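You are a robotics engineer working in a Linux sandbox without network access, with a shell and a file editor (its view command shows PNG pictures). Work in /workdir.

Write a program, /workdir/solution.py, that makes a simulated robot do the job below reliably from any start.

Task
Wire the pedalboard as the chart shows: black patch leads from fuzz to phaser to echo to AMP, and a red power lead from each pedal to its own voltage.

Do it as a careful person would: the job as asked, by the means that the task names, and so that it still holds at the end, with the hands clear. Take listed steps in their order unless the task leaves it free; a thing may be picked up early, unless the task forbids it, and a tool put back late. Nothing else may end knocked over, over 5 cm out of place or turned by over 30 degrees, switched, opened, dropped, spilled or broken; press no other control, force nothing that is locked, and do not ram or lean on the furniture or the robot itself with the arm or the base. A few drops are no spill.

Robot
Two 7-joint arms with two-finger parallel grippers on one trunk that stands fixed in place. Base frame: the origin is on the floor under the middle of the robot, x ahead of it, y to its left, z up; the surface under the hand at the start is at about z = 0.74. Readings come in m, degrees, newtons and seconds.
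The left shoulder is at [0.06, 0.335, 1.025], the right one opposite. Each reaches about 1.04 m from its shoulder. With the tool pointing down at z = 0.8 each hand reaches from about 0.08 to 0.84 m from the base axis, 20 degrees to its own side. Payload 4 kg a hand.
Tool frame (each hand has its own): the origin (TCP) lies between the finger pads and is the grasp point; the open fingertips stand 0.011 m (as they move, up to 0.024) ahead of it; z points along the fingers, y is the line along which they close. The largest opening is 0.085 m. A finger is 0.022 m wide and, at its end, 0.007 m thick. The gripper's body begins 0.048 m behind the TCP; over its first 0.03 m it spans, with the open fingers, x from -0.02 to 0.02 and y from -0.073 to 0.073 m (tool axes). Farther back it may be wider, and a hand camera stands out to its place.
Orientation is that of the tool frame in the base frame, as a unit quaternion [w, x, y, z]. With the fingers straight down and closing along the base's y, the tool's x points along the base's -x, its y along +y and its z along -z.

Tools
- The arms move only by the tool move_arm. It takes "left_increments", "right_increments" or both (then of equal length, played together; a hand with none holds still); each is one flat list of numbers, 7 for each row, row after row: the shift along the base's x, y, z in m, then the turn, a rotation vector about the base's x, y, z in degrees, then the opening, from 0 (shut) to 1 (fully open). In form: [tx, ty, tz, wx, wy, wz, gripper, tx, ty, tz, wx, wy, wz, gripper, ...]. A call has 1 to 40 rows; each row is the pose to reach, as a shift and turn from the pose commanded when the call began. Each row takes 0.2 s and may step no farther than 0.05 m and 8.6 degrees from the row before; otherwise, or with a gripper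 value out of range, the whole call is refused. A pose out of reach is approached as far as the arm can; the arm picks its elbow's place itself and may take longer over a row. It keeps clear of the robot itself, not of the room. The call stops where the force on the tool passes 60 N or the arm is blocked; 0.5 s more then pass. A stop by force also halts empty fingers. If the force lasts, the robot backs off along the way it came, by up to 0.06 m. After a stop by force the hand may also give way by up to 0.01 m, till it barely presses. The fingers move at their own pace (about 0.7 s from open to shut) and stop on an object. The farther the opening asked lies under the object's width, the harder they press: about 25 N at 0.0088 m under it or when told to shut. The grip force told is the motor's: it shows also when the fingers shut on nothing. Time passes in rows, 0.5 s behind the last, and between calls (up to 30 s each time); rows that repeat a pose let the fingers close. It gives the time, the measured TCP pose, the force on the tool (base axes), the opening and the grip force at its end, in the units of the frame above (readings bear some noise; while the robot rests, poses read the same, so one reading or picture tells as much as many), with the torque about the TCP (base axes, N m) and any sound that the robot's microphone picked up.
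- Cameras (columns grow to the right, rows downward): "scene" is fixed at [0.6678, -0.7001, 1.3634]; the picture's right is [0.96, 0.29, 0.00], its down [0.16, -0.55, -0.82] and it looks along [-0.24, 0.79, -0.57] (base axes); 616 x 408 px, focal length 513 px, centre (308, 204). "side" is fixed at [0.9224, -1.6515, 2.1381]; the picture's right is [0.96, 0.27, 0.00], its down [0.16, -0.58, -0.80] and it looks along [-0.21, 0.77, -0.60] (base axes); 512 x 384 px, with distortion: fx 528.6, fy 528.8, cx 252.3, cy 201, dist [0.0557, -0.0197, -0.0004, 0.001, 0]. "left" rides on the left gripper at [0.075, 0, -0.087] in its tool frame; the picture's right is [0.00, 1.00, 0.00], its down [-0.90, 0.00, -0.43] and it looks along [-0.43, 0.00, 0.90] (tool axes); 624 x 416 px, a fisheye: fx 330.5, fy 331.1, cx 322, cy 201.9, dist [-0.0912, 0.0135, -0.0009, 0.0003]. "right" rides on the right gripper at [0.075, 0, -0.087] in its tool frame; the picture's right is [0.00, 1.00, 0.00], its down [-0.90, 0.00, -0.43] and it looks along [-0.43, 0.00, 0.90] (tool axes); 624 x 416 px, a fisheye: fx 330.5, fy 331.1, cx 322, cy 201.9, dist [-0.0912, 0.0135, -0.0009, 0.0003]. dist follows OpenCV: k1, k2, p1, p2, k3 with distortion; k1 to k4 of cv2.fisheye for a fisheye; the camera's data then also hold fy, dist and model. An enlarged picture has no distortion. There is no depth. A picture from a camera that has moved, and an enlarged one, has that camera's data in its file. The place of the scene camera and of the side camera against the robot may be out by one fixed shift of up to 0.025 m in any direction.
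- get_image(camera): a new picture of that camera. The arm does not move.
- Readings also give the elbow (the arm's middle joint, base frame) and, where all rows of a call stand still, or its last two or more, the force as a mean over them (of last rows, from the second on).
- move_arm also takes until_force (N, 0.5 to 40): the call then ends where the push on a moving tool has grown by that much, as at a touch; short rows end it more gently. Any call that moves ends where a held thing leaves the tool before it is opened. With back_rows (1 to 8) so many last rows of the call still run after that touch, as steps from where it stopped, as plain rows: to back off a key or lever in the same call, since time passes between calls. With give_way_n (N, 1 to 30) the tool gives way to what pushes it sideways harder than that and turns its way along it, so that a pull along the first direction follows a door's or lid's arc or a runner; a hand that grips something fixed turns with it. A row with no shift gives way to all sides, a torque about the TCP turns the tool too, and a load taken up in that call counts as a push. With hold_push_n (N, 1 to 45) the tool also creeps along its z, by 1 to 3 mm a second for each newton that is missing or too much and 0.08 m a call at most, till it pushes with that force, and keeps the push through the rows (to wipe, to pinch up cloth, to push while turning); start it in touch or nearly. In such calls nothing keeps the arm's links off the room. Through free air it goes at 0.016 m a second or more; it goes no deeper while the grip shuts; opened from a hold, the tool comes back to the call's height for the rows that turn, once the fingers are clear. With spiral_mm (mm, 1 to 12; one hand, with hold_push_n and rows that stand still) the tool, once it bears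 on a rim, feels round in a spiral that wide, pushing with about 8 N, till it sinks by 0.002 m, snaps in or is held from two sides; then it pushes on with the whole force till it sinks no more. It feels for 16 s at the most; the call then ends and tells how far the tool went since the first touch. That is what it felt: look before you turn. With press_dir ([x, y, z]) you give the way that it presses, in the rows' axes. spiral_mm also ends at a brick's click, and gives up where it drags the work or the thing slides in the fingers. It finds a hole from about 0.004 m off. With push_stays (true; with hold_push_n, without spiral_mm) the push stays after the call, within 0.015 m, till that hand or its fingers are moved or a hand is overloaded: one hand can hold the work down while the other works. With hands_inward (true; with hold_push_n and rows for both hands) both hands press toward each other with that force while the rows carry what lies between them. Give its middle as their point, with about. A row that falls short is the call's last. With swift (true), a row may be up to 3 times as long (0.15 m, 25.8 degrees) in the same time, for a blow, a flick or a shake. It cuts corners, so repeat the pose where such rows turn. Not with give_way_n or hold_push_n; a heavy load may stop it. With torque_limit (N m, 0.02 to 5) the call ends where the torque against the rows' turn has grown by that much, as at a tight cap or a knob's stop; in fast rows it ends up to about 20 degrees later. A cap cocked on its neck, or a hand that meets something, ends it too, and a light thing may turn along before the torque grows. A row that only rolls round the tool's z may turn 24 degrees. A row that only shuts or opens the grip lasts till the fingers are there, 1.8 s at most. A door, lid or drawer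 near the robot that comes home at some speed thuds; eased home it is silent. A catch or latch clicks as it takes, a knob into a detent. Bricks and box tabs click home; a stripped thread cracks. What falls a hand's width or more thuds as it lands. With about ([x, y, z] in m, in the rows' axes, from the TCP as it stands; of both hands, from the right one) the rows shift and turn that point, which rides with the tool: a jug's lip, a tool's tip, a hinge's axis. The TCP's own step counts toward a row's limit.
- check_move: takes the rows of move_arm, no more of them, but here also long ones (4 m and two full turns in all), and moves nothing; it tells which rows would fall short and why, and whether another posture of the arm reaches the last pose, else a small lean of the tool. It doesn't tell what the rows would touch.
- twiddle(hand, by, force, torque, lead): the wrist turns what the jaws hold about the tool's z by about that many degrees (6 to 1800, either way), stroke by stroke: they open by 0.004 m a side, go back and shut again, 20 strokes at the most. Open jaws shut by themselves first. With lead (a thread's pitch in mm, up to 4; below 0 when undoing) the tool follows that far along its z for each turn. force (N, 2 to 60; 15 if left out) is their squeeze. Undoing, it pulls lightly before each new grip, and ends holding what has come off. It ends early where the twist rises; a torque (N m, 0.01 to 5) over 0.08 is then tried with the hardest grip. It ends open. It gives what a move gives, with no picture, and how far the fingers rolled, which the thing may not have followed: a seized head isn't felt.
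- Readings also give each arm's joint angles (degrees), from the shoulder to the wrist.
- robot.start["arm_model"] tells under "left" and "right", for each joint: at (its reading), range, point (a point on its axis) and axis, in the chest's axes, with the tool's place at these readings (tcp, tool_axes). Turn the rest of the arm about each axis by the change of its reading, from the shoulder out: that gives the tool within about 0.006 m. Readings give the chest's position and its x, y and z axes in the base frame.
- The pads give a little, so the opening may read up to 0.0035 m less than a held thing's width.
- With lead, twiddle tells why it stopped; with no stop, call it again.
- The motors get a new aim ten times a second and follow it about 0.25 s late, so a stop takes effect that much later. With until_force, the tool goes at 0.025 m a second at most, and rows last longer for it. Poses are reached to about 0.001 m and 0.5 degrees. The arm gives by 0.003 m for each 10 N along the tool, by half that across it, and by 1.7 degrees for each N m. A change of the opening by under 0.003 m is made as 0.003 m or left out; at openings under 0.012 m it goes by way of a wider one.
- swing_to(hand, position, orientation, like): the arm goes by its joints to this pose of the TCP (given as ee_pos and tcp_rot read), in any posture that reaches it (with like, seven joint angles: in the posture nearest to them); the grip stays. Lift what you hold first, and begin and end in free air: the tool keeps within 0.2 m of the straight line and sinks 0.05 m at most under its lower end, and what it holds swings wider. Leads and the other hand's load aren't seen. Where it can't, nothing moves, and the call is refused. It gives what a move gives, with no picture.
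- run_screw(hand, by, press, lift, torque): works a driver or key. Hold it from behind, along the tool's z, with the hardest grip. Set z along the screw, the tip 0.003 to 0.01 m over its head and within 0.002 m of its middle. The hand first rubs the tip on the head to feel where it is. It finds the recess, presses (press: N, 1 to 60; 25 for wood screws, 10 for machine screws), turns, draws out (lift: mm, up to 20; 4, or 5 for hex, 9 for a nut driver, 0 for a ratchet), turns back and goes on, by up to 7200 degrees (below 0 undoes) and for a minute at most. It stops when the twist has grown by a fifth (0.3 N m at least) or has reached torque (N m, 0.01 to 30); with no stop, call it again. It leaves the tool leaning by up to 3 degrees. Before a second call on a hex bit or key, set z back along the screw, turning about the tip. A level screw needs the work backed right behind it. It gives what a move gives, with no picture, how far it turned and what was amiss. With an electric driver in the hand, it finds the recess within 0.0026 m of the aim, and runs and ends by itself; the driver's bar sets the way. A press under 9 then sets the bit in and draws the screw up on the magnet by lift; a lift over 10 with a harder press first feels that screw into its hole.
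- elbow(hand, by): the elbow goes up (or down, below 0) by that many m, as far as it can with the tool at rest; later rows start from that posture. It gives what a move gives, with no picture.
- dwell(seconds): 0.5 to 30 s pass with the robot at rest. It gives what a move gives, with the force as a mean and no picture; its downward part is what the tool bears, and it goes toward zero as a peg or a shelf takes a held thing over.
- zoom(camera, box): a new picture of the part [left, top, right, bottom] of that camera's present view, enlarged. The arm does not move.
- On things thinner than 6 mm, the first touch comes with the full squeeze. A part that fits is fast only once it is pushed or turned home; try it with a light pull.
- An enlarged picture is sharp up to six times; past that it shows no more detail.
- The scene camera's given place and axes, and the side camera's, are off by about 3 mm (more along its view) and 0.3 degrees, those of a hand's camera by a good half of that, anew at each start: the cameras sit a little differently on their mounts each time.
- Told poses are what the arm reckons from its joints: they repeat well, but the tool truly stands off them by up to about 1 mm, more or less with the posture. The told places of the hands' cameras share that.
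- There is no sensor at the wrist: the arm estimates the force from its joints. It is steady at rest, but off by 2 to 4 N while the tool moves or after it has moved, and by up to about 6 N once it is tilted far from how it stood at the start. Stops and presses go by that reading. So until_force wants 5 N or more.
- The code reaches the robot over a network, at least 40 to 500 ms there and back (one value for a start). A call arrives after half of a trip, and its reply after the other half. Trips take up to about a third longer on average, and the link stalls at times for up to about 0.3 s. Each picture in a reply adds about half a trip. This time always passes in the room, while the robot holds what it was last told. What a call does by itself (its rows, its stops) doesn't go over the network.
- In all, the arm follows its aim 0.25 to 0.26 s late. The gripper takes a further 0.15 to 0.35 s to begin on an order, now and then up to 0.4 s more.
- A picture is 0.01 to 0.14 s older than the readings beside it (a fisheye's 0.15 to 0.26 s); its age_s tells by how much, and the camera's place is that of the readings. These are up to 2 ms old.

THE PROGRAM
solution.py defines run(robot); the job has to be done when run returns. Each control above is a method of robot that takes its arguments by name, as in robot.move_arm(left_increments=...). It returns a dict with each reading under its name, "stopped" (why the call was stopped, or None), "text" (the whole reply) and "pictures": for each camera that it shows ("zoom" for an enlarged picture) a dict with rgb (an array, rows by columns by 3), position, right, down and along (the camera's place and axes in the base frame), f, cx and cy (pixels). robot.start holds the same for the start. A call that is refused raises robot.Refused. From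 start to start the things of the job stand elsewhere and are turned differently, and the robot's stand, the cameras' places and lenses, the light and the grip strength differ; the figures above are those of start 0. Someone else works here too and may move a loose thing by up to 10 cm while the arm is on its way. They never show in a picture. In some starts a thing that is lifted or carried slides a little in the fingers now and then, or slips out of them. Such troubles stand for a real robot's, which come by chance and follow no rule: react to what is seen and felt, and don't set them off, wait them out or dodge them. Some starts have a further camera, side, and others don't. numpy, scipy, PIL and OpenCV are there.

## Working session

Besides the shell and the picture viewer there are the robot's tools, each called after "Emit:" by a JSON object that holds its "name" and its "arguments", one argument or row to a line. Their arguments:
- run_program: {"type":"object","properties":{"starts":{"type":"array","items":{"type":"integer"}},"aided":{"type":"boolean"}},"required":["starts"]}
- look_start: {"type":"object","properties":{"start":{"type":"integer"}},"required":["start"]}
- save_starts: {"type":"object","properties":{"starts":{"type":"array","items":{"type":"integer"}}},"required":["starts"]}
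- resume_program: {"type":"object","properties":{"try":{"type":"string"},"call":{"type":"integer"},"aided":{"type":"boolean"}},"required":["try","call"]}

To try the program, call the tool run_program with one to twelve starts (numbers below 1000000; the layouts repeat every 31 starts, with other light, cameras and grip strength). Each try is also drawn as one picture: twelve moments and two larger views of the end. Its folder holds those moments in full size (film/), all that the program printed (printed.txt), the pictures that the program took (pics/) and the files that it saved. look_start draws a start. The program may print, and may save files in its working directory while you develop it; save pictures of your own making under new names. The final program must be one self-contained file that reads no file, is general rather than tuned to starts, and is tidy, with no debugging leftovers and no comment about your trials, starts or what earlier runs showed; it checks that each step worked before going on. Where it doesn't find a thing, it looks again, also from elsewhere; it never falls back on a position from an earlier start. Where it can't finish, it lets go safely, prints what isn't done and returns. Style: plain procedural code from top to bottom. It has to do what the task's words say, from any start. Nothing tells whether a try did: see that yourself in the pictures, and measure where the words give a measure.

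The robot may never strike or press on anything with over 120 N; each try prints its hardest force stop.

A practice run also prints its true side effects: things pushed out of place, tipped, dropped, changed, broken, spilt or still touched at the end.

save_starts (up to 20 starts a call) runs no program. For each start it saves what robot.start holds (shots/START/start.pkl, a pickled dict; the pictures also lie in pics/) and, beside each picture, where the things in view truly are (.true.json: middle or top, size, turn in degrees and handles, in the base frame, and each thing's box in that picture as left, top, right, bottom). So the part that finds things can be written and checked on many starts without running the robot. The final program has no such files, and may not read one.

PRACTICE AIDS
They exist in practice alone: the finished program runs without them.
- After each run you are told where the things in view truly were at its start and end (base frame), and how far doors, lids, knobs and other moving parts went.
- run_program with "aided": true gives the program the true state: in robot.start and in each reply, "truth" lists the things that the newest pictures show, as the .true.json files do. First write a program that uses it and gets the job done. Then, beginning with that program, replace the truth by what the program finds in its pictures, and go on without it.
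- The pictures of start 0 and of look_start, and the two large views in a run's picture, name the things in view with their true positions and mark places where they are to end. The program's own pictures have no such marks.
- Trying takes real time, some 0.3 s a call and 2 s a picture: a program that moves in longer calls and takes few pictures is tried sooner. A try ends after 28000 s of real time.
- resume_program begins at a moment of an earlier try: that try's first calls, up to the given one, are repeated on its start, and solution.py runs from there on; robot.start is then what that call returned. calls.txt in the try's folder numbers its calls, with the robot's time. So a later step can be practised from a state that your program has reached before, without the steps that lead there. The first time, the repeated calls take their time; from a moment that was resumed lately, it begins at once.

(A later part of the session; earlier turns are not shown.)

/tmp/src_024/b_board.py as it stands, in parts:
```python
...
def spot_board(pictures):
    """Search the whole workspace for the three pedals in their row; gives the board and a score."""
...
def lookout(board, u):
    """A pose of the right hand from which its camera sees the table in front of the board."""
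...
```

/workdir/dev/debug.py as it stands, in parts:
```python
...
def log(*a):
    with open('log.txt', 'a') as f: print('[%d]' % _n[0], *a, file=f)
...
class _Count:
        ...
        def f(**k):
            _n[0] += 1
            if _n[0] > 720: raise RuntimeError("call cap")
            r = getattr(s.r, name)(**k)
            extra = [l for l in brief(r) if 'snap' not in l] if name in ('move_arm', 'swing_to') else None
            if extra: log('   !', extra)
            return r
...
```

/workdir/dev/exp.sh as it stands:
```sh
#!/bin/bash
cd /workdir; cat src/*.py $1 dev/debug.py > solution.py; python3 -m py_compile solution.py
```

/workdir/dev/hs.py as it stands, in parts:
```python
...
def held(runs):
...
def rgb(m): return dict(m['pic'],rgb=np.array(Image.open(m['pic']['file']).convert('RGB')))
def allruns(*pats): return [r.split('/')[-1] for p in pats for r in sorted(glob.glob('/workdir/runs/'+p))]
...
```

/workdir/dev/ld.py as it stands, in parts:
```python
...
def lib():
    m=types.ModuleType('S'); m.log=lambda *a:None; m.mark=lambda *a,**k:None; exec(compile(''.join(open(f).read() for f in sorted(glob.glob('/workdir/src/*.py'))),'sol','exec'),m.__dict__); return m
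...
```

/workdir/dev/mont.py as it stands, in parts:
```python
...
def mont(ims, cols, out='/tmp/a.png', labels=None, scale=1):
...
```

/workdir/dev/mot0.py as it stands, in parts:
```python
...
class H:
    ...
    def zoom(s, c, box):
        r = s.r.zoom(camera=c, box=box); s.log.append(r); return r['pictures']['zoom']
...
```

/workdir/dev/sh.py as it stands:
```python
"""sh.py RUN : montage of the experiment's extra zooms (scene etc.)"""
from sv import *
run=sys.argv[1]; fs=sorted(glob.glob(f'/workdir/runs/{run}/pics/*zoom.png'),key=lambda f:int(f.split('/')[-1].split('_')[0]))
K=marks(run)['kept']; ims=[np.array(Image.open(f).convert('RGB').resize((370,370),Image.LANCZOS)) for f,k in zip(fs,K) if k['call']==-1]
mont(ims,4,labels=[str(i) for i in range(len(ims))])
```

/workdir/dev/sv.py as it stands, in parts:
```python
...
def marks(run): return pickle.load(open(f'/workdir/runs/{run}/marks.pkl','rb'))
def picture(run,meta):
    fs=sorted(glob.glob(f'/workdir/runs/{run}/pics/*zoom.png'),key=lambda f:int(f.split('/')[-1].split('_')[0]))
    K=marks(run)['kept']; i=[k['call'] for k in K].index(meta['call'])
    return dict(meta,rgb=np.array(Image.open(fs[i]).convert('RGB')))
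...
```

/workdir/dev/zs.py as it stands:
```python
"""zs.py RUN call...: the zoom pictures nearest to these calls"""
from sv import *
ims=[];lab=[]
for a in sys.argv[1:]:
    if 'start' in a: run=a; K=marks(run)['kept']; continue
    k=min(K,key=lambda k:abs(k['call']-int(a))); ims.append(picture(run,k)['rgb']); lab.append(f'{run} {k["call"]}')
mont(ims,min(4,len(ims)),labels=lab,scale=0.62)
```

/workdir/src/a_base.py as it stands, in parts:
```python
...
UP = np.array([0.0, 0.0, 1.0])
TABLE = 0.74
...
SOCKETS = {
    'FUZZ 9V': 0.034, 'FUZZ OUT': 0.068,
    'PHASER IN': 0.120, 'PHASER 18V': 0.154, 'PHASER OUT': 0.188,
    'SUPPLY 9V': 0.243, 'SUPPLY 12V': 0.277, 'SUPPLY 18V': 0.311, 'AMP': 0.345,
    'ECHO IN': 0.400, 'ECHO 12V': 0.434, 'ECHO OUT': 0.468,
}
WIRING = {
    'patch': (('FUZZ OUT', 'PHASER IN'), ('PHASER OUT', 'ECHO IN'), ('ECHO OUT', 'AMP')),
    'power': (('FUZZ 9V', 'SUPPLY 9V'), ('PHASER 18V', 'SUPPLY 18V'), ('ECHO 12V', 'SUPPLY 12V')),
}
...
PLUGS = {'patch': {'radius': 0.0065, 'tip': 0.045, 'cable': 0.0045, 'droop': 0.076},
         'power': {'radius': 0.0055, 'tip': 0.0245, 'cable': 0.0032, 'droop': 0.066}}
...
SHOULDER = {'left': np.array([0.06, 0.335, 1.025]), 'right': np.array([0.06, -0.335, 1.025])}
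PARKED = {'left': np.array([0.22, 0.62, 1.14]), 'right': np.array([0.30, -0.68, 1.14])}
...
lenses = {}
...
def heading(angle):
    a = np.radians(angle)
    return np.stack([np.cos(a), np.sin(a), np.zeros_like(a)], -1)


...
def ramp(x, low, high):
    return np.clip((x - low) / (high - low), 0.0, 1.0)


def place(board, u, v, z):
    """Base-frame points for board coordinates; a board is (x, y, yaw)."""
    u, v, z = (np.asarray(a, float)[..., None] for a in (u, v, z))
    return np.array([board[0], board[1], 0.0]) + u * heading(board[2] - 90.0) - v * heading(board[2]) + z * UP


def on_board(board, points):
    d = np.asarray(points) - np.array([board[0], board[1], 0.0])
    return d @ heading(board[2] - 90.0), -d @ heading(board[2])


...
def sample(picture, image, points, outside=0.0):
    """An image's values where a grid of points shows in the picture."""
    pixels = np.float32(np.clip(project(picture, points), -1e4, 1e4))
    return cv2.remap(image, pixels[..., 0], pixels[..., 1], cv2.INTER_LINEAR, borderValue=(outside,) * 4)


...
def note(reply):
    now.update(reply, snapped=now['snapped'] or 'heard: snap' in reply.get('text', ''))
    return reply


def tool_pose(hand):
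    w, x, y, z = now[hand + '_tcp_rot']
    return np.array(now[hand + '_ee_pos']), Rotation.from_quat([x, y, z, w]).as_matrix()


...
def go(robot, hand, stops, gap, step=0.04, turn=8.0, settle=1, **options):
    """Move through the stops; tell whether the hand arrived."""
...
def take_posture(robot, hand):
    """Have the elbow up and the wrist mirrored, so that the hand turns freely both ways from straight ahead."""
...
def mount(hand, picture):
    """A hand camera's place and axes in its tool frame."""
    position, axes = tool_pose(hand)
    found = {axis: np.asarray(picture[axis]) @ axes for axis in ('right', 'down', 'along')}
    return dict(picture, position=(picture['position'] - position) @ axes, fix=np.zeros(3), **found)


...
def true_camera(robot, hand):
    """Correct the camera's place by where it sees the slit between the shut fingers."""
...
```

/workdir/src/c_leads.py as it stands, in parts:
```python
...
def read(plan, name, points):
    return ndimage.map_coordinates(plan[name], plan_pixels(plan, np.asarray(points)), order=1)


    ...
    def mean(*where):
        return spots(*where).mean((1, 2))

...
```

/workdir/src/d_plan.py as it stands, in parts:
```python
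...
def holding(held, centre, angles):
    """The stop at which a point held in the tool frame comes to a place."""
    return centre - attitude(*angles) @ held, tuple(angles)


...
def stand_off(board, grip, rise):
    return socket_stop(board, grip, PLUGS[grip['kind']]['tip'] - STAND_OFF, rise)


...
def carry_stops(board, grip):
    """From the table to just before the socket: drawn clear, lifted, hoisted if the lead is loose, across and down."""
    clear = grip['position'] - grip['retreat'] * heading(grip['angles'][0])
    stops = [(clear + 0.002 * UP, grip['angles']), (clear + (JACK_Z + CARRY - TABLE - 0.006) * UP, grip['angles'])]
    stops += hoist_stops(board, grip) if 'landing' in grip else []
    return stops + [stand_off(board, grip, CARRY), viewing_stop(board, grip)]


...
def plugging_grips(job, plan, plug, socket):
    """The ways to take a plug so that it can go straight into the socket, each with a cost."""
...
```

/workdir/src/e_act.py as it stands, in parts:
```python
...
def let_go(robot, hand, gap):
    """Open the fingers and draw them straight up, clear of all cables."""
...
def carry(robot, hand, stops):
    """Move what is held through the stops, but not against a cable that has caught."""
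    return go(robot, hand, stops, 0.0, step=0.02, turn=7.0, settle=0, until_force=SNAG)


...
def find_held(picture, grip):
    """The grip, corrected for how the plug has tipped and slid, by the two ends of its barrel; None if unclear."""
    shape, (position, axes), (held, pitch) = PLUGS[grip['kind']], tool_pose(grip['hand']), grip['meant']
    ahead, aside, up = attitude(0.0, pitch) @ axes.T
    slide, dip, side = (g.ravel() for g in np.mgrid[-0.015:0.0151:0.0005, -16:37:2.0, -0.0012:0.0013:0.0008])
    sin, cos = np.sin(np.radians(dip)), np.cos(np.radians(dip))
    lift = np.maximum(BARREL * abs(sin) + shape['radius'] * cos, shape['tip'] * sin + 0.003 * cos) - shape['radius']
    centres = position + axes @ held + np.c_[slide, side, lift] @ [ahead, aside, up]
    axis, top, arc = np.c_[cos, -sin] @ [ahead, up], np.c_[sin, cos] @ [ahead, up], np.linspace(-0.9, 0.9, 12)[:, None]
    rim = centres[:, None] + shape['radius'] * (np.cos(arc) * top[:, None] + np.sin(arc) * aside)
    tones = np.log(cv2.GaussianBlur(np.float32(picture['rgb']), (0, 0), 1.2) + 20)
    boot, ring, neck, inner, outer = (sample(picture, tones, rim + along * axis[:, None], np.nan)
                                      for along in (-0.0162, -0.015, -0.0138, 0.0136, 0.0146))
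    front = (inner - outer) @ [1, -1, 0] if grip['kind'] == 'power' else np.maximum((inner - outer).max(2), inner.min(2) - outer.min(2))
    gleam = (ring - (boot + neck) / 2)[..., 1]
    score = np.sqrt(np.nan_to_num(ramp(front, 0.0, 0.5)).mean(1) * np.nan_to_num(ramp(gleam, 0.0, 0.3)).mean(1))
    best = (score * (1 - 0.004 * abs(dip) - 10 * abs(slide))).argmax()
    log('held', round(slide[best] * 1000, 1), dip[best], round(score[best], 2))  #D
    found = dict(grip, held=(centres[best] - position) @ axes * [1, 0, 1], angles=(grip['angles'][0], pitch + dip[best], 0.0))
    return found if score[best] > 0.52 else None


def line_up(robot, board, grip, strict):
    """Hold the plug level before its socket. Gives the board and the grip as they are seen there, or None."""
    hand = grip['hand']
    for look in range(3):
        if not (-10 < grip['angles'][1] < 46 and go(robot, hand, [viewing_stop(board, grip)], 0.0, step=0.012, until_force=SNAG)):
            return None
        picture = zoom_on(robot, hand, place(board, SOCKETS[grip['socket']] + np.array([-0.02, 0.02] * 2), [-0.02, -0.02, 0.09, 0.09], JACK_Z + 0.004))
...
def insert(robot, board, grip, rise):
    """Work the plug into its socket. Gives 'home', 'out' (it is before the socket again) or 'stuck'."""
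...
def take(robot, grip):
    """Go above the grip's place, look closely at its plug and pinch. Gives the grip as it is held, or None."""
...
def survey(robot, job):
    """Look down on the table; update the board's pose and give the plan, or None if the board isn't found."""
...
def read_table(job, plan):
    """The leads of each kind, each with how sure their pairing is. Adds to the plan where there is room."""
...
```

View /tmp/a.png

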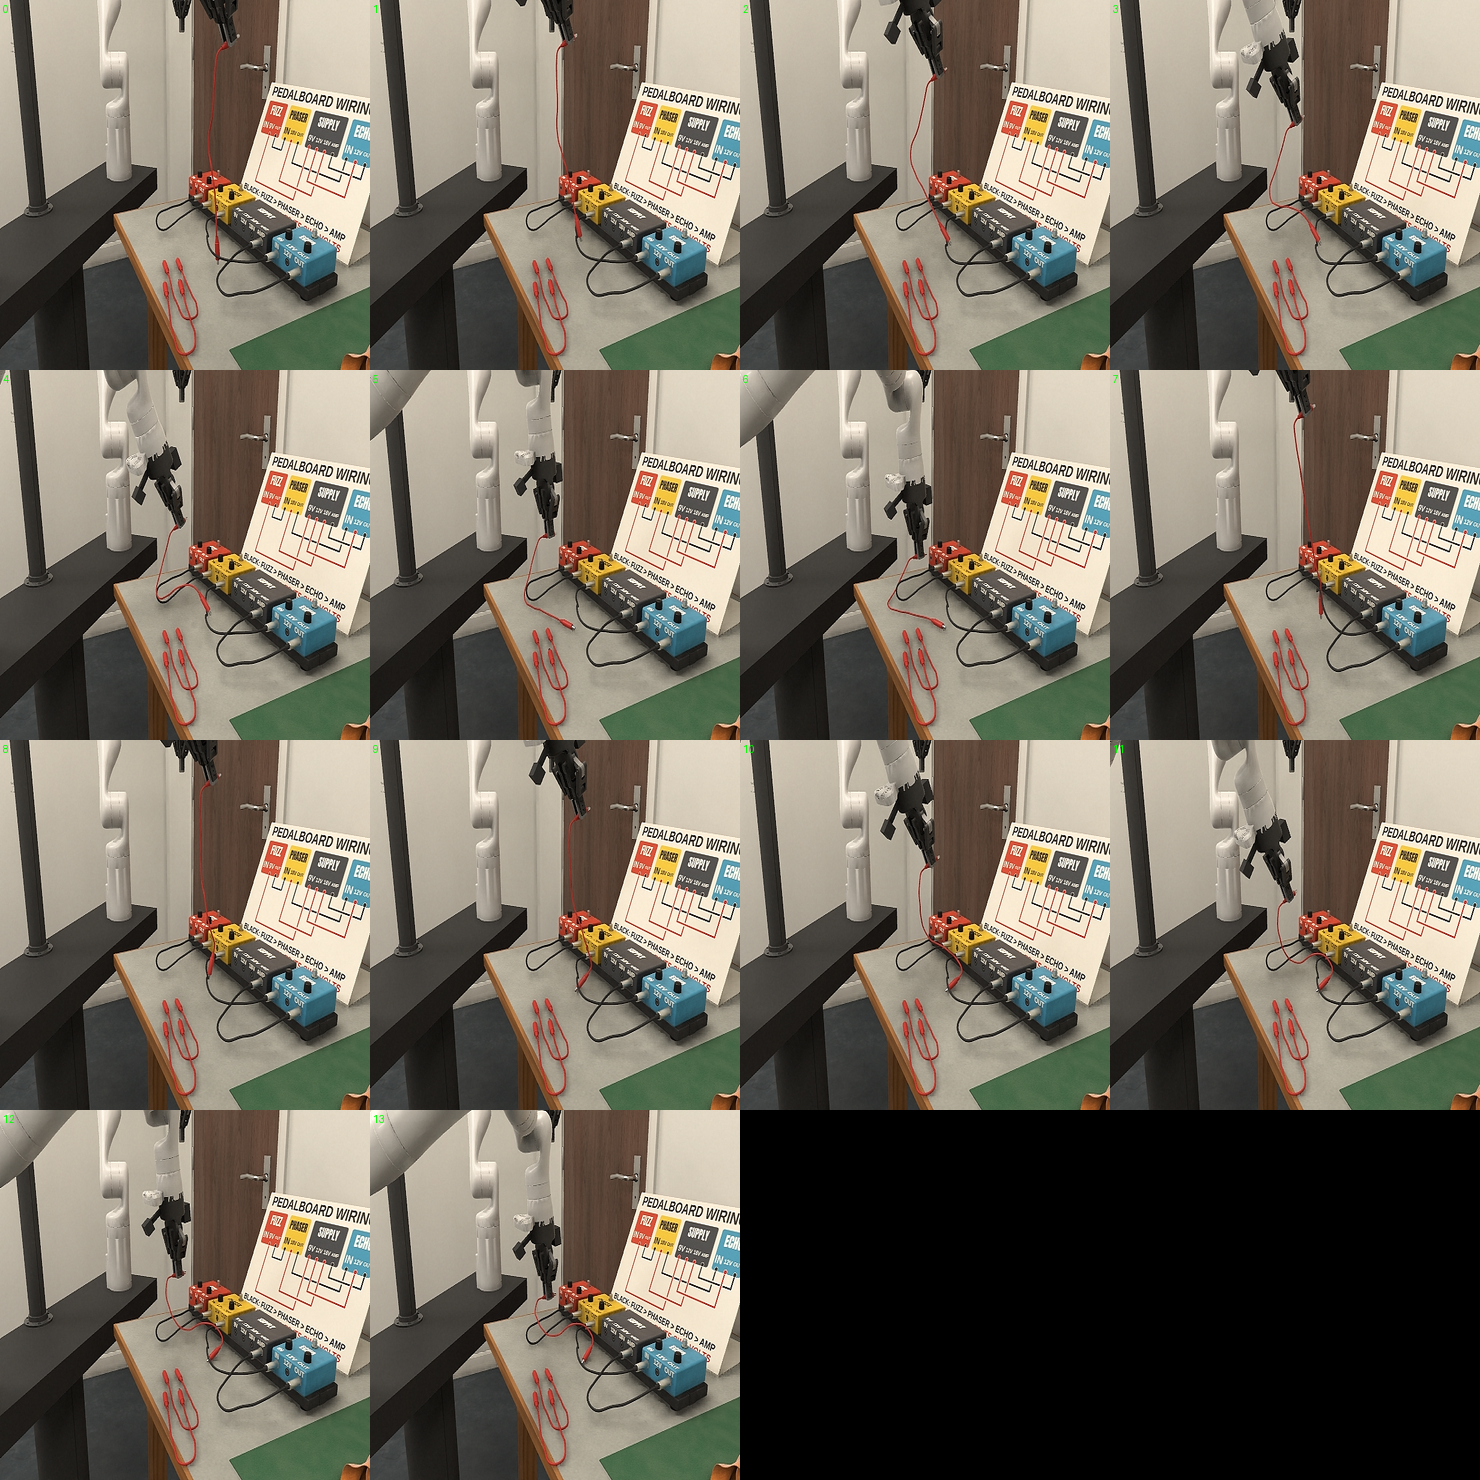

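```bash
cd /workdir/dev; python3 zs.py 028_start1 33 74; python3 - <<'EOF'
from sv import *
S=lib()
for run in ('025_start5','028_start1'):
  M=marks(run)
  print([ (k['call']) for k in M['kept']])
EOF
grep -n "truth\|_kept" debug.py | head
```

```text
[3, 4, 6, -1, -1, -1, -1, -1, -1, -1, 25, 47, 48, 50, -1, -1, -1, -1, -1, -1, -1, 69, 83, 84]
[3, 4, 8, -1, -1, -1, -1, -1, -1, -1, 33, 42, 43, 46, -1, -1, -1, -1, -1, -1, -1, 74, 82, 83]
3:_marks = []; _n = [0]; _kept = []
10:    _kept.append(dict({k: v for k, v in p.items() if k != 'rgb'}, call=_n[0], hand=hand, tool=tool_pose(hand), gap=now[hand + '_finger_gap'], truth=now.get('truth'))); return p
12:    _marks.append(dict(copy.deepcopy(k), tag=tag, call=_n[0], pics=_kept[-2:] if tag == 'survey' else _kept[-1:]))
13:    pickle.dump(dict(marks=_marks, kept=_kept, fix={h: lenses[h]['fix'] for h in lenses}), open('marks.pkl', 'wb'))
```

View /tmp/a.png

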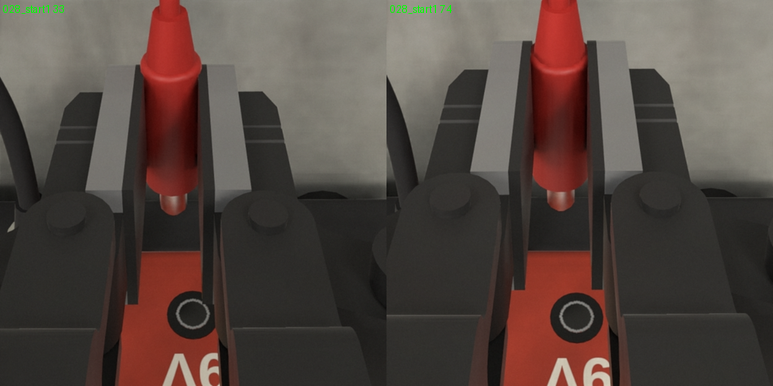

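```bash
cd /workdir/dev; cat > hs5.py <<'EOF'
from hs import *
S=lib(); D=held(allruns('019*','024*','026*'))
# mean side view (horizontal diameter plane) of red plug under true pose
acc=[];prof=[]
for m in [m for m in D if m['kind']=='power']:
    p=m['pic']; pos,ax=p['tool']; kind='power'
    T=[t for t in p['truth'] if t['name']==kind+' plug' and np.linalg.norm(np.array(t['centre'])-pos)<0.035]
    if not T or T[0]['tilt']!=90: continue
    t=T[0]; p=rgb(m); h=S.heading(m['board'][2]); c=np.array(t['centre']); c-=ax[:,1]*((c-pos)@ax[:,1])
    tt,y=np.mgrid[-0.036:0.025:0.0002,-0.008:0.008:0.0002]
    acc.append(S.sample(p,p['rgb'],c+tt[...,None]*h+y[...,None]*ax[:,1]))
A=np.float32(acc); print(len(A))
red=np.log(A[...,0]+20)-np.log(A[...,1]+20)
w=np.median((red>0.5).sum(2),0)*0.1
print([(round(-36+0.2*i,1),round(float(w[i]),2)) for i in range(0,140,5)])
mont([cv2.resize(a,None,fx=2,fy=2) for a in acc[:10]],10)
EOF
python3 hs5.py
```

```text
42
[(-36.0, 0.0), (-35.0, 0.0), (-34.0, 1.6), (-33.0, 1.7), (-32.0, 1.7), (-31.0, 1.7), (-30.0, 1.7), (-29.0, 1.7), (-28.0, 1.7), (-27.0, 1.8), (-26.0, 2.7), (-25.0, 3.0), (-24.0, 3.1), (-23.0, 3.3), (-22.0, 3.45), (-21.0, 3.6), (-20.0, 3.7), (-19.0, 3.9), (-18.0, 4.1), (-17.0, 4.55), (-16.0, 5.0), (-15.0, 5.3), (-14.0, 5.4), (-13.0, 5.4), (-12.0, 5.4), (-11.0, 5.4), (-10.0, 5.1), (-9.0, 5.0)]
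```

```bash
cd /workdir/dev; cat > hs6.py <<'EOF'
from hs import *
S=lib(); D=held(allruns('019*','024*','026*',*sys.argv[1:]))
K=marks('028_start1')['kept']; fs=sorted(glob.glob('/workdir/runs/028_start1/pics/*zoom.png'),key=lambda f:int(f.split('/')[-1].split('_')[0]))
D+=[dict(run='028_start1',call=k['call'],kind='power',pic=dict(k,file=f),board=np.array([0.4123,0.1977,50.09]),socket='FUZZ 9V') for k,f in zip(K,fs) if k['call'] in (33,74)]
got=[]; S.log=lambda *a:got.append(a)
for kind in S.PLUGS:
  out=[]; E=[]
  for m in D:
    if m['kind']!=kind: continue
    p=m['pic']; pos,ax=p['tool']; S.tool_pose=lambda h:(pos,ax); new=int(m['run'][:3])>=28
    T=[t for t in p['truth'] or [] if t['name']==kind+' plug' and np.linalg.norm(np.array(t['centre'])-pos)<0.035]
    h=S.heading(m['board'][2]); pitch=np.degrees(np.arcsin(ax[:,2]@h))
    c=S.place(m['board'],S.SOCKETS[m['socket']],0.062 if new else S.PLUGS[kind]['tip']+0.017,S.JACK_Z+(np.clip(0.036*np.tan(np.radians(48-pitch))-0.03,-0.008,0.02) if new else 0))
    if not new and m['socket']=='FUZZ 9V': continue
    S.find_held(rgb(m),dict(kind=kind,hand='right',meant=((c-pos)@ax*[1,0,1],pitch),angles=(0,pitch,0))); _,s,d,sc,*rest=got[-1]; name=f"{m['run'][1:3]}_{m['run'][9:]}:{m['call']}"
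    if T:
        t=min(T,key=lambda t:np.linalg.norm(np.array(t['centre'])-pos-ax[:,2]*0.018)); ts=((np.array(t['centre'])-c)@h-(0.01 if kind=='patch' else 0))*1000; td=90-t['tilt']
        E.append((s-ts,d-td,sc))
        if abs(d-td)>4 or abs(s-ts)>3 or abs(td)>5 or sc<0.55: out.append(f'{name} s{s:.0f}/{ts:.0f} d{d:.0f}/{td} {sc:.2f} {rest}')
    elif abs(d)>4 or sc<0.55 or new: out.append(f'{name} s{s:.0f} d{d:.0f} {sc:.2f} {rest}')
  E=np.array(E); print(kind,np.median(E,0),np.percentile(E,[5,25,75,95],axis=0).round(2).T); print('\n'.join(out))
EOF
cd ..; python3 - <<'EOF'
p='src/e_act.py'; s=open(p).read()
a=s.index("    rim = centres[:, None] + shape['radius']"); b=s.index("    found = dict(grip, held=")
s=s[:a]+'''    tones = np.log(cv2.GaussianBlur(np.float32(picture['rgb']), (0, 0), 1.2) + 20)

    def rim(along, radius=shape['radius'], arc=np.linspace(-0.9, 0.9, 12)[:, None]):
        points = (centres + along * axis)[:, None] + radius * (np.cos(arc) * top[:, None] + np.sin(arc) * aside)
        return sample(picture, tones, points, np.nan)

    front = rim(0.0136) - rim(0.0146)
    rear = ramp((rim(-0.015) - (rim(-0.0162) + rim(-0.0138)) / 2)[..., 1], 0.0, 0.3).mean(1)
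    if grip['kind'] == 'power':
        front, sides = front @ [1, -1, 0], np.array([[-2.1], [2.1]])
        outline = [rim(along, radius, sides) - rim(along - 0.0015, radius + 0.0006, sides) for along, radius in BOOT]
        rear = 0.6 * rear + 0.4 * ramp(np.hstack(outline) @ [1, -1, 0], 0.0, 0.6).mean(1)
    else:
        front = front.max(2)
    score = np.nan_to_num(np.sqrt(ramp(front, 0.0, 0.5).mean(1) * rear))
    best = (score * (1 - 0.004 * abs(dip) - 10 * abs(slide))).argmax()
    log('held', round(slide[best] * 1000, 1), dip[best], round(score[best], 2), round(rear[best], 2), round(side[best] * 1000, 1))  #D
'''+s[b:]
s=s.replace("    axis, top, arc = np.c_[cos, -sin] @ [ahead, up], np.c_[sin, cos] @ [ahead, up], np.linspace(-0.9, 0.9, 12)[:, None]","    axis, top = np.c_[cos, -sin] @ [ahead, up], np.c_[sin, cos] @ [ahead, up]")
s=s.replace("-0.0012:0.0013:0.0008]","-0.0018:0.0019:0.0006]").replace("for along, radius in BOOT]","for along, radius in ((-0.0243, 0.0026), (-0.021, 0.0033), (-0.0145, 0.005))]")
open(p,'w').write(s)
EOF
cd dev; python3 hs6.py
```

```text
patch [-0.13539694  0.          0.82499999] [[-3.68 -1.44  0.75  1.71]
 [-2.95  0.    1.    8.  ]
 [ 0.29  0.69  0.9   0.97]]
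19_0:21 s-3/-2 d0/0 0.39 [np.float32(0.4), np.float64(-1.2)]
19_1:50 s-6/-3 d6/0 0.26 [np.float32(0.24), np.float64(-1.8)]
19_14:105 s6/-13 d8/-1 0.43 [np.float32(0.53), np.float64(-0.6)]
19_4:80 s2/5 d-4/0 0.69 [np.float32(0.56), np.float64(0.0)]
19_4:235 s3/1 d-16/7 0.65 [np.float32(0.88), np.float64(-0.6)]
19_7:20 s-6/-2 d8/0 0.29 [np.float32(0.1), np.float64(0.6)]
19_7:51 s-5/-2 d6/0 0.33 [np.float32(0.12), np.float64(0.0)]
19_7:97 s-6/-2 d8/-2 0.27 [np.float32(0.11), np.float64(0.0)]
19_7:147 s-8/-0 d10/8 0.84 [np.float32(0.9), np.float64(0.0)]
19_7:286 s-2/-2 d0/0 0.29 [np.float32(0.28), np.float64(-1.2)]
24_1:34 s-5/-2 d6/6 0.67 [np.float32(0.9), np.float64(-0.6)]
24_1:92 s-2/-2 d2/1 0.26 [np.float32(0.26), np.float64(1.2)]
24_1:150 s-5/-3 d8/7 0.77 [np.float32(0.85), np.float64(-0.6)]
24_1:275 s-2/-3 d0/-1 0.30 [np.float32(0.27), np.float64(0.6)]
24_1:379 s-6/-3 d12/-1 0.25 [np.float32(0.15), np.float64(0.0)]
24_10:96 s0/-1 d-8/-8 0.74 [np.float32(0.84), np.float64(0.0)]
24_10:108 s2/-0 d-8/-8 0.85 [np.float32(0.93), np.float64(0.0)]
24_10:120 s2/-1 d-2/-8 0.31 [np.float32(0.14), np.float64(0.6)]
24_10:655 s-5/-5 d8/7 0.39 [np.float32(0.33), np.float64(1.2)]
24_10:668 s-3/-4 d6/7 0.73 [np.float32(0.83), np.float64(0.6)]
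24_10:802 s2/-1 d-16/2 0.54 [np.float32(0.83), np.float64(0.6)]
24_5:384 s-2/1 d2/0 0.81 [np.float32(0.91), np.float64(0.0)]
26_0:55 s-7/-2 d12/0 0.29 [np.float32(0.14), np.float64(-0.6)]
26_1:126 s-1/-2 d-2/-1 0.35 [np.float32(0.45), np.float64(1.2)]
26_1:196 s-6/-3 d8/0 0.33 [np.float32(0.13), np.float64(-0.6)]
26_10:137 s2/-3 d-16/6 0.40 [np.float32(0.61), np.float64(-0.6)]
26_10:230 s-4/-1 d14/0 0.21 [np.float32(0.18), np.float64(-0.6)]
power [0.27391667 0.         0.88      ] [[-1.96 -0.4   0.71  1.51]
 [-2.    0.    0.    1.  ]
 [ 0.78  0.85  0.92  0.96]]
19_4:410 s-2/-1 d8/9 0.82 [np.float64(0.7), np.float64(0.0)]
19_4:488 s-0 d6 0.89 [np.float64(0.95), np.float64(0.0)]
19_7:371 s-4/-0 d2/0 0.89 [np.float64(0.8), np.float64(0.6)]
24_10:1356 s0 d6 0.88 [np.float64(0.85), np.float64(0.6)]
26_10:290 s0 d16 0.80 [np.float64(0.68), np.float64(0.0)]
26_10:304 s4 d14 0.87 [np.float64(0.87), np.float64(0.0)]
26_10:318 s0 d16 0.87 [np.float64(0.9), np.float64(0.0)]
26_10:333 s1 d16 0.84 [np.float64(0.88), np.float64(0.6)]
26_10:347 s-1 d18 0.75 [np.float64(0.72), np.float64(0.0)]
26_10:401 s0 d0 0.33 [np.float64(0.19), np.float64(1.2)]
26_10:455 s0 d0 0.31 [np.float64(0.12), np.float64(0.0)]
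26_10:509 s0 d8 0.27 [np.float64(0.11), np.float64(0.0)]
26_10:563 s-2 d-14 0.30 [np.float64(0.11), np.float64(-0.6)]
26_10:618 s-1 d14 0.33 [np.float64(0.13), np.float64(0.0)]
26_10:671 s-1 d14 0.29 [np.float64(0.11), np.float64(0.0)]
26_10:797 s0/-0 d16/18 0.86 [np.float64(0.77), np.float64(0.0)]
26_10:811 s2/0 d14/16 0.89 [np.float64(0.88), np.float64(0.0)]
26_10:825 s2/1 d14/16 0.83 [np.float64(0.75), np.float64(0.6)]
28_1:33 s1 d2 0.29 [np.float64(0.24), np.float64(-1.8)]
28_1:74 s5 d4 0.24 [np.float64(0.17), np.float64(-1.8)]
```

```bash
cd /workdir; sed -i 's/-0.0018:0.0019:0.0006\]/-0.0042:0.0043:0.0006]/' src/e_act.py; cd dev; python3 hs6.py | tail -2; cd ..; sed -i 's/-0.0042:0.0043:0.0006\]/-0.0018:0.0019:0.0006]/' src/e_act.py; grep -h camera runs/026*/log.txt | cut -c1-100
```

```text
28_1:33 s2 d0 0.86 [np.float64(0.88), np.float64(-3.0)]
28_1:74 s-1 d4 0.54 [np.float64(0.38), np.float64(-3.0)]
[3] camera left [0.     0.0024 0.    ] 0.24693699
[7] camera right [0.     0.0004 0.    ] 0.40498987
[3] camera left [0. 0. 0.] 0.55238456
[7] camera right [0.     0.0023 0.    ] 0.41158238
[3] camera left [0.     0.0015 0.    ] 0.53708065
[7] camera right [ 0.     -0.0001  0.    ] 0.3420464
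[3] camera left [0. 0. 0.] 0.5397133
[7] camera right [0.     0.0001 0.    ] 0.57926255
```

```bash
cd /workdir; sed -i 's/return found if score\[best\] > 0.52/return found if score[best] > 0.45/' src/e_act.py; cat > dev/e8.py <<'EOF'

def run(robot):
    note(robot.start); hand='right'
    for h in SHOULDER: lenses[h] = mount(h, robot.start['pictures'][h])
    board, score = spot_board([robot.start['pictures'][camera] for camera in ('scene', 'left', 'right')])
    job = {'board': board, 'table': None, 'working': None, 'view': 0, 'failed': [], 'stuck': {}, 'mates': {},
           'seated': {kind: [[], [], []] for kind in WIRING}, 'earlier': {kind: [] for kind in WIRING}}
    go(robot,'left',[(PARKED['left'],(0,0,0))],0.0); take_posture(robot,hand); true_camera(robot,hand)
    def shot(tag,g):
        r=robot.zoom(camera='scene',box=[110,0,518,408]); _kept.append(dict(call=-1)); p,a=tool_pose(hand); c=p+a@g['held']
        T=[t for t in r['truth'] if t['name']==g['kind']+' plug']; T.sort(key=lambda t:np.linalg.norm((np.array(t['centre'])-c)[:2]))
        log(tag,'held uvz',np.int32(np.array([*on_board(board,c),c[2]-TABLE])*1000),[(np.int32(np.array([*on_board(board,t['centre']),t['centre'][2]-TABLE])*1000).tolist(),t['tilt']) for t in T[:4]])
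    plan=survey(robot,job); found=read_table(job,plan); board=job['board']
    for kind,socket,(tu,tv,th) in (('power','SUPPLY 12V',(0.42,0.19,-90)),('patch','PHASER IN',(0.24,0.2,-75))):
        plugs=[p for p in plan['plugs'] if p['kind']==kind]
        plug=max(plugs,key=lambda p:on_board(board,p['centre'])[1])
        g=min((g for g in plugging_grips(job,plan,plug,socket) if g['hand']=='right'),key=lambda g:g['cost'])
        g=take(robot,g)
        position, axes = tool_pose(hand)
        g['held'] = (g['plug']['centre'] - position) @ axes * [1, 0, 1]
        way=carry_stops(board,g); ang=(board[2],28,0)
        P=place(board,tu,tv-0.06,TABLE); d=heading(board[2]+th)
        ok=carry(robot,hand,way[:2]+[holding(g['held'],(P+plug['centre'])/2+0.2*UP,g['angles']),holding(g['held'],(P+plug['centre'])/2+0.43*UP,ang)]); shot('top',g)
        for back,h in ((0,0.43),(0,0.36),(0,0.335),(0.02,0.305),(0.06,0.215),(0.10,0.145)):
            ok=carry(robot,hand,[holding(g['held'],P-back*d+h*UP,ang)]); shot('%s'%ok,g)
        ok=carry(robot,hand,[stand_off(board,g,0.07)]); shot('so',g)
        ok=carry(robot,hand,way[-2:]); shot('view',g)
        g['meant']=g['held'],g['angles'][1]
        seen=line_up(robot,board,g,True)
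        r=insert(robot,*seen,0.0); print(r); let_go(robot,hand,0.022); shot('end',g)
        go(robot,hand,[lookout(board,0.28)],0.0)
    survey(robot,job)
EOF
dev/exp.sh dev/e8.py
```

```text
(no output)
```

Emit:
{"name": "run_program", "arguments": {
  "starts": [14],
  "aided": true
}}

```text
start 14: the program ran to its end; ended at 209 s after 114 calls; force stops 0; side effects: none; picture: runs/029_start14/film.png
truly, at the start (base frame, m): patch lead middle [0.337, 0.071, 0.743]; patch plug middle [0.401, -0.018, 0.746], turned -135.0 degrees; patch plug middle [0.425, 0.007, 0.746], turned -135.0 degrees; patch lead middle [0.362, 0.116, 0.743]; patch plug middle [0.44, 0.04, 0.746], turned -125.0 degrees; patch plug middle [0.46, 0.069, 0.746], turned -125.0 degrees; patch lead middle [0.444, 0.18, 0.743]; patch plug middle [0.513, 0.095, 0.746], turned -132.0 degrees; patch plug middle [0.536, 0.121, 0.746], turned -132.0 degrees; power lead middle [0.64, -0.206, 0.743]; power plug middle [0.565, -0.158, 0.745], turned 66.0 degrees; power plug middle [0.579, -0.126, 0.745], turned -114.0 degrees; power lead middle [0.595, -0.07, 0.743]; power plug middle [0.51, -0.019, 0.745], turned 49.0 degrees; power plug middle [0.533, 0.007, 0.745], turned 49.0 degrees; power lead middle [0.68, -0.071, 0.743]
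truly, at the end (base frame, m): patch lead middle [0.414, 0.107, 0.778]; patch plug middle [0.51, 0.205, 0.786], turned 136.0 degrees; patch plug middle [0.451, -0.008, 0.747], turned -149.0 degrees; patch lead middle [0.362, 0.117, 0.743]; patch plug middle [0.44, 0.041, 0.747], turned -125.0 degrees; patch plug middle [0.46, 0.069, 0.746], turned -125.0 degrees; patch lead middle [0.444, 0.18, 0.743]; patch plug middle [0.513, 0.095, 0.746], turned -132.0 degrees; patch plug middle [0.536, 0.121, 0.746], turned -132.0 degrees; power lead middle [0.556, -0.004, 0.769]; power plug middle [0.627, 0.1, 0.786], turned -175.0 degrees; power plug middle [0.616, -0.114, 0.758], turned -134.0 degrees; power lead middle [0.595, -0.07, 0.743]; power plug middle [0.51, -0.019, 0.746], turned -140.0 degrees; power plug middle [0.533, 0.007, 0.746], turned 52.0 degrees; power lead middle [0.68, -0.071, 0.743]
home
home
{} cpu 13
```

```bash
cd /workdir/dev; cut -c1-220 ../runs/029_start14/log.txt | grep -v "push aim"; python3 sh.py 029_start14
```

```text
[0] begin
[2]    ! ['left hand out of reach, approached as far as the arm can: row 2 (row 2: joint 6, 7 at its end (1 is at the shoulder); short by 0.014 m and 0.0 degrees)']
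[2] go failed left (array([0.22, 0.62, 1.14]), array([0., 0., 0.])) [0.2275 0.609  1.1358] [-107.2, 50.8, -124.6, 87.6, 46.5, 117.3, 175.3] ['left hand out of reach, approached as far as the arm can: row 2 (row 2: joint 
[4] POSTURE right [-16.2, 22.6, -56.1, 68.7, -160.9, -97.9, -34.9]
[5] camera right [0.     0.0004 0.    ] 0.5675073
[9] survey [ 0.4177  0.2844 51.2243] 0.83 26.4
[12] close look [ 2.5 -1.   0. ] -1.2 0.96 0.99
[14] down [ 0.5 -0.4 -0.4] [-1.7, -0.6, 0.3] None
[15] gap 0.0109 31.9 [-1.7, -0.6, 0.5]
[19] top held uvz [405 191 432] [([405, 190, 433], 110), ([407, 241, 120], 16), ([261, 178, 5], 90), ([263, 144, 5], 90)]
[21] True held uvz [420 130 429] [([420, 129, 429], 110), ([409, 202, 118], 14), ([263, 144, 5], 90), ([261, 178, 5], 90)]
[23] True held uvz [419 129 360] [([420, 128, 361], 110), ([413, 183, 48], 14), ([263, 144, 5], 90), ([261, 178, 5], 90)]
[25] True held uvz [420 130 334] [([420, 129, 334], 110), ([414, 184, 24], 18), ([263, 144, 5], 90), ([261, 178, 5], 90)]
[27] True held uvz [399 129 305] [([400, 129, 306], 110), ([404, 186, 18], 46), ([263, 144, 5], 90), ([261, 178, 5], 90)]
[30] True held uvz [359 129 215] [([359, 128, 215], 110), ([404, 186, 18], 46), ([263, 144, 5], 90), ([261, 178, 5], 90)]
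[33] True held uvz [320 130 144] [([319, 129, 145], 110), ([263, 144, 5], 90), ([261, 178, 5], 90), ([404, 186, 18], 46)]
[35] so held uvz [277  62 115] [([277, 60, 115], 91), ([263, 144, 5], 90), ([261, 178, 5], 90), ([404, 186, 18], 46)]
[37] view held uvz [276  62  46] [([276, 61, 46], 90), ([263, 144, 5], 90), ([261, 178, 5], 90), ([404, 186, 18], 46)]
[39] held 0.0 0.0 0.97 0.93 0.0
[39] socket SUPPLY 12V 0.71 [ 1.  -1.6]
[52] end held uvz [277  13 139] [([278, 11, 46], 91), ([263, 144, 6], 90), ([261, 178, 6], 90), ([404, 186, 18], 46)]
[56] close look [-0.4  4.6  0. ] 2.6 0.76 0.99
[60] down [-0.2  0.5 -0.5] [-0.9, -0.3, 1.3] None
[61] gap 0.0127 31.7 [-0.7, 0.0, 1.2]
[66] elbow [15.1, 39.2, -60.9, 78.2, -134.1, -83.6, -100.2]
[69] elbow [-5.7, 39.7, -99.0, 81.2, -120.4, -88.1, -52.8]
[71] top held uvz [202 194 432] [([203, 184, 437], 110), ([170, 176, 6], 90), ([167, 141, 6], 90), ([197, 261, 112], 3)]
[73] True held uvz [239 139 429] [([239, 130, 433], 110), ([236, 200, 108], 4), ([192, 87, 6], 90), ([167, 141, 6], 90)]
[75] True held uvz [240 139 360] [([240, 130, 364], 110), ([234, 205, 40], 3), ([192, 87, 6], 90), ([167, 141, 6], 90)]
[77] True held uvz [240 140 334] [([240, 130, 338], 110), ([192, 87, 6], 90), ([167, 141, 6], 90), ([235, 212, 34], 12)]
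[79] True held uvz [220 145 304] [([221, 135, 308], 110), ([167, 141, 6], 90), ([170, 176, 6], 90), ([192, 87, 6], 90)]
[81] True held uvz [181 156 214] [([182, 146, 217], 110), ([167, 141, 6], 90), ([170, 176, 6], 90), ([206, 219, 10], 78)]
[83] True held uvz [143 165 145] [([143, 155, 150], 110), ([170, 176, 6], 90), ([167, 141, 6], 90), ([206, 216, 7], 88)]
[85] so held uvz [119  62 115] [([120, 52, 115], 90), ([194, 53, 6], 90), ([192, 87, 6], 90), ([167, 141, 6], 90)]
[87] view held uvz [120  61  46] [([120, 51, 47], 90), ([194, 53, 6], 90), ([192, 87, 6], 90), ([167, 141, 6], 90)]
[89] held -1.0 0.0 0.9 0.98 0.0
[89] socket PHASER IN 0.98 [ 1.  -1.6]
[110] end held uvz [122  13 141] [([121, 4, 46], 90), ([194, 53, 6], 90), ([192, 87, 6], 90), ([167, 141, 6], 90)]
[114] survey [ 0.4177  0.2845 51.2197] 0.82 209.1
```

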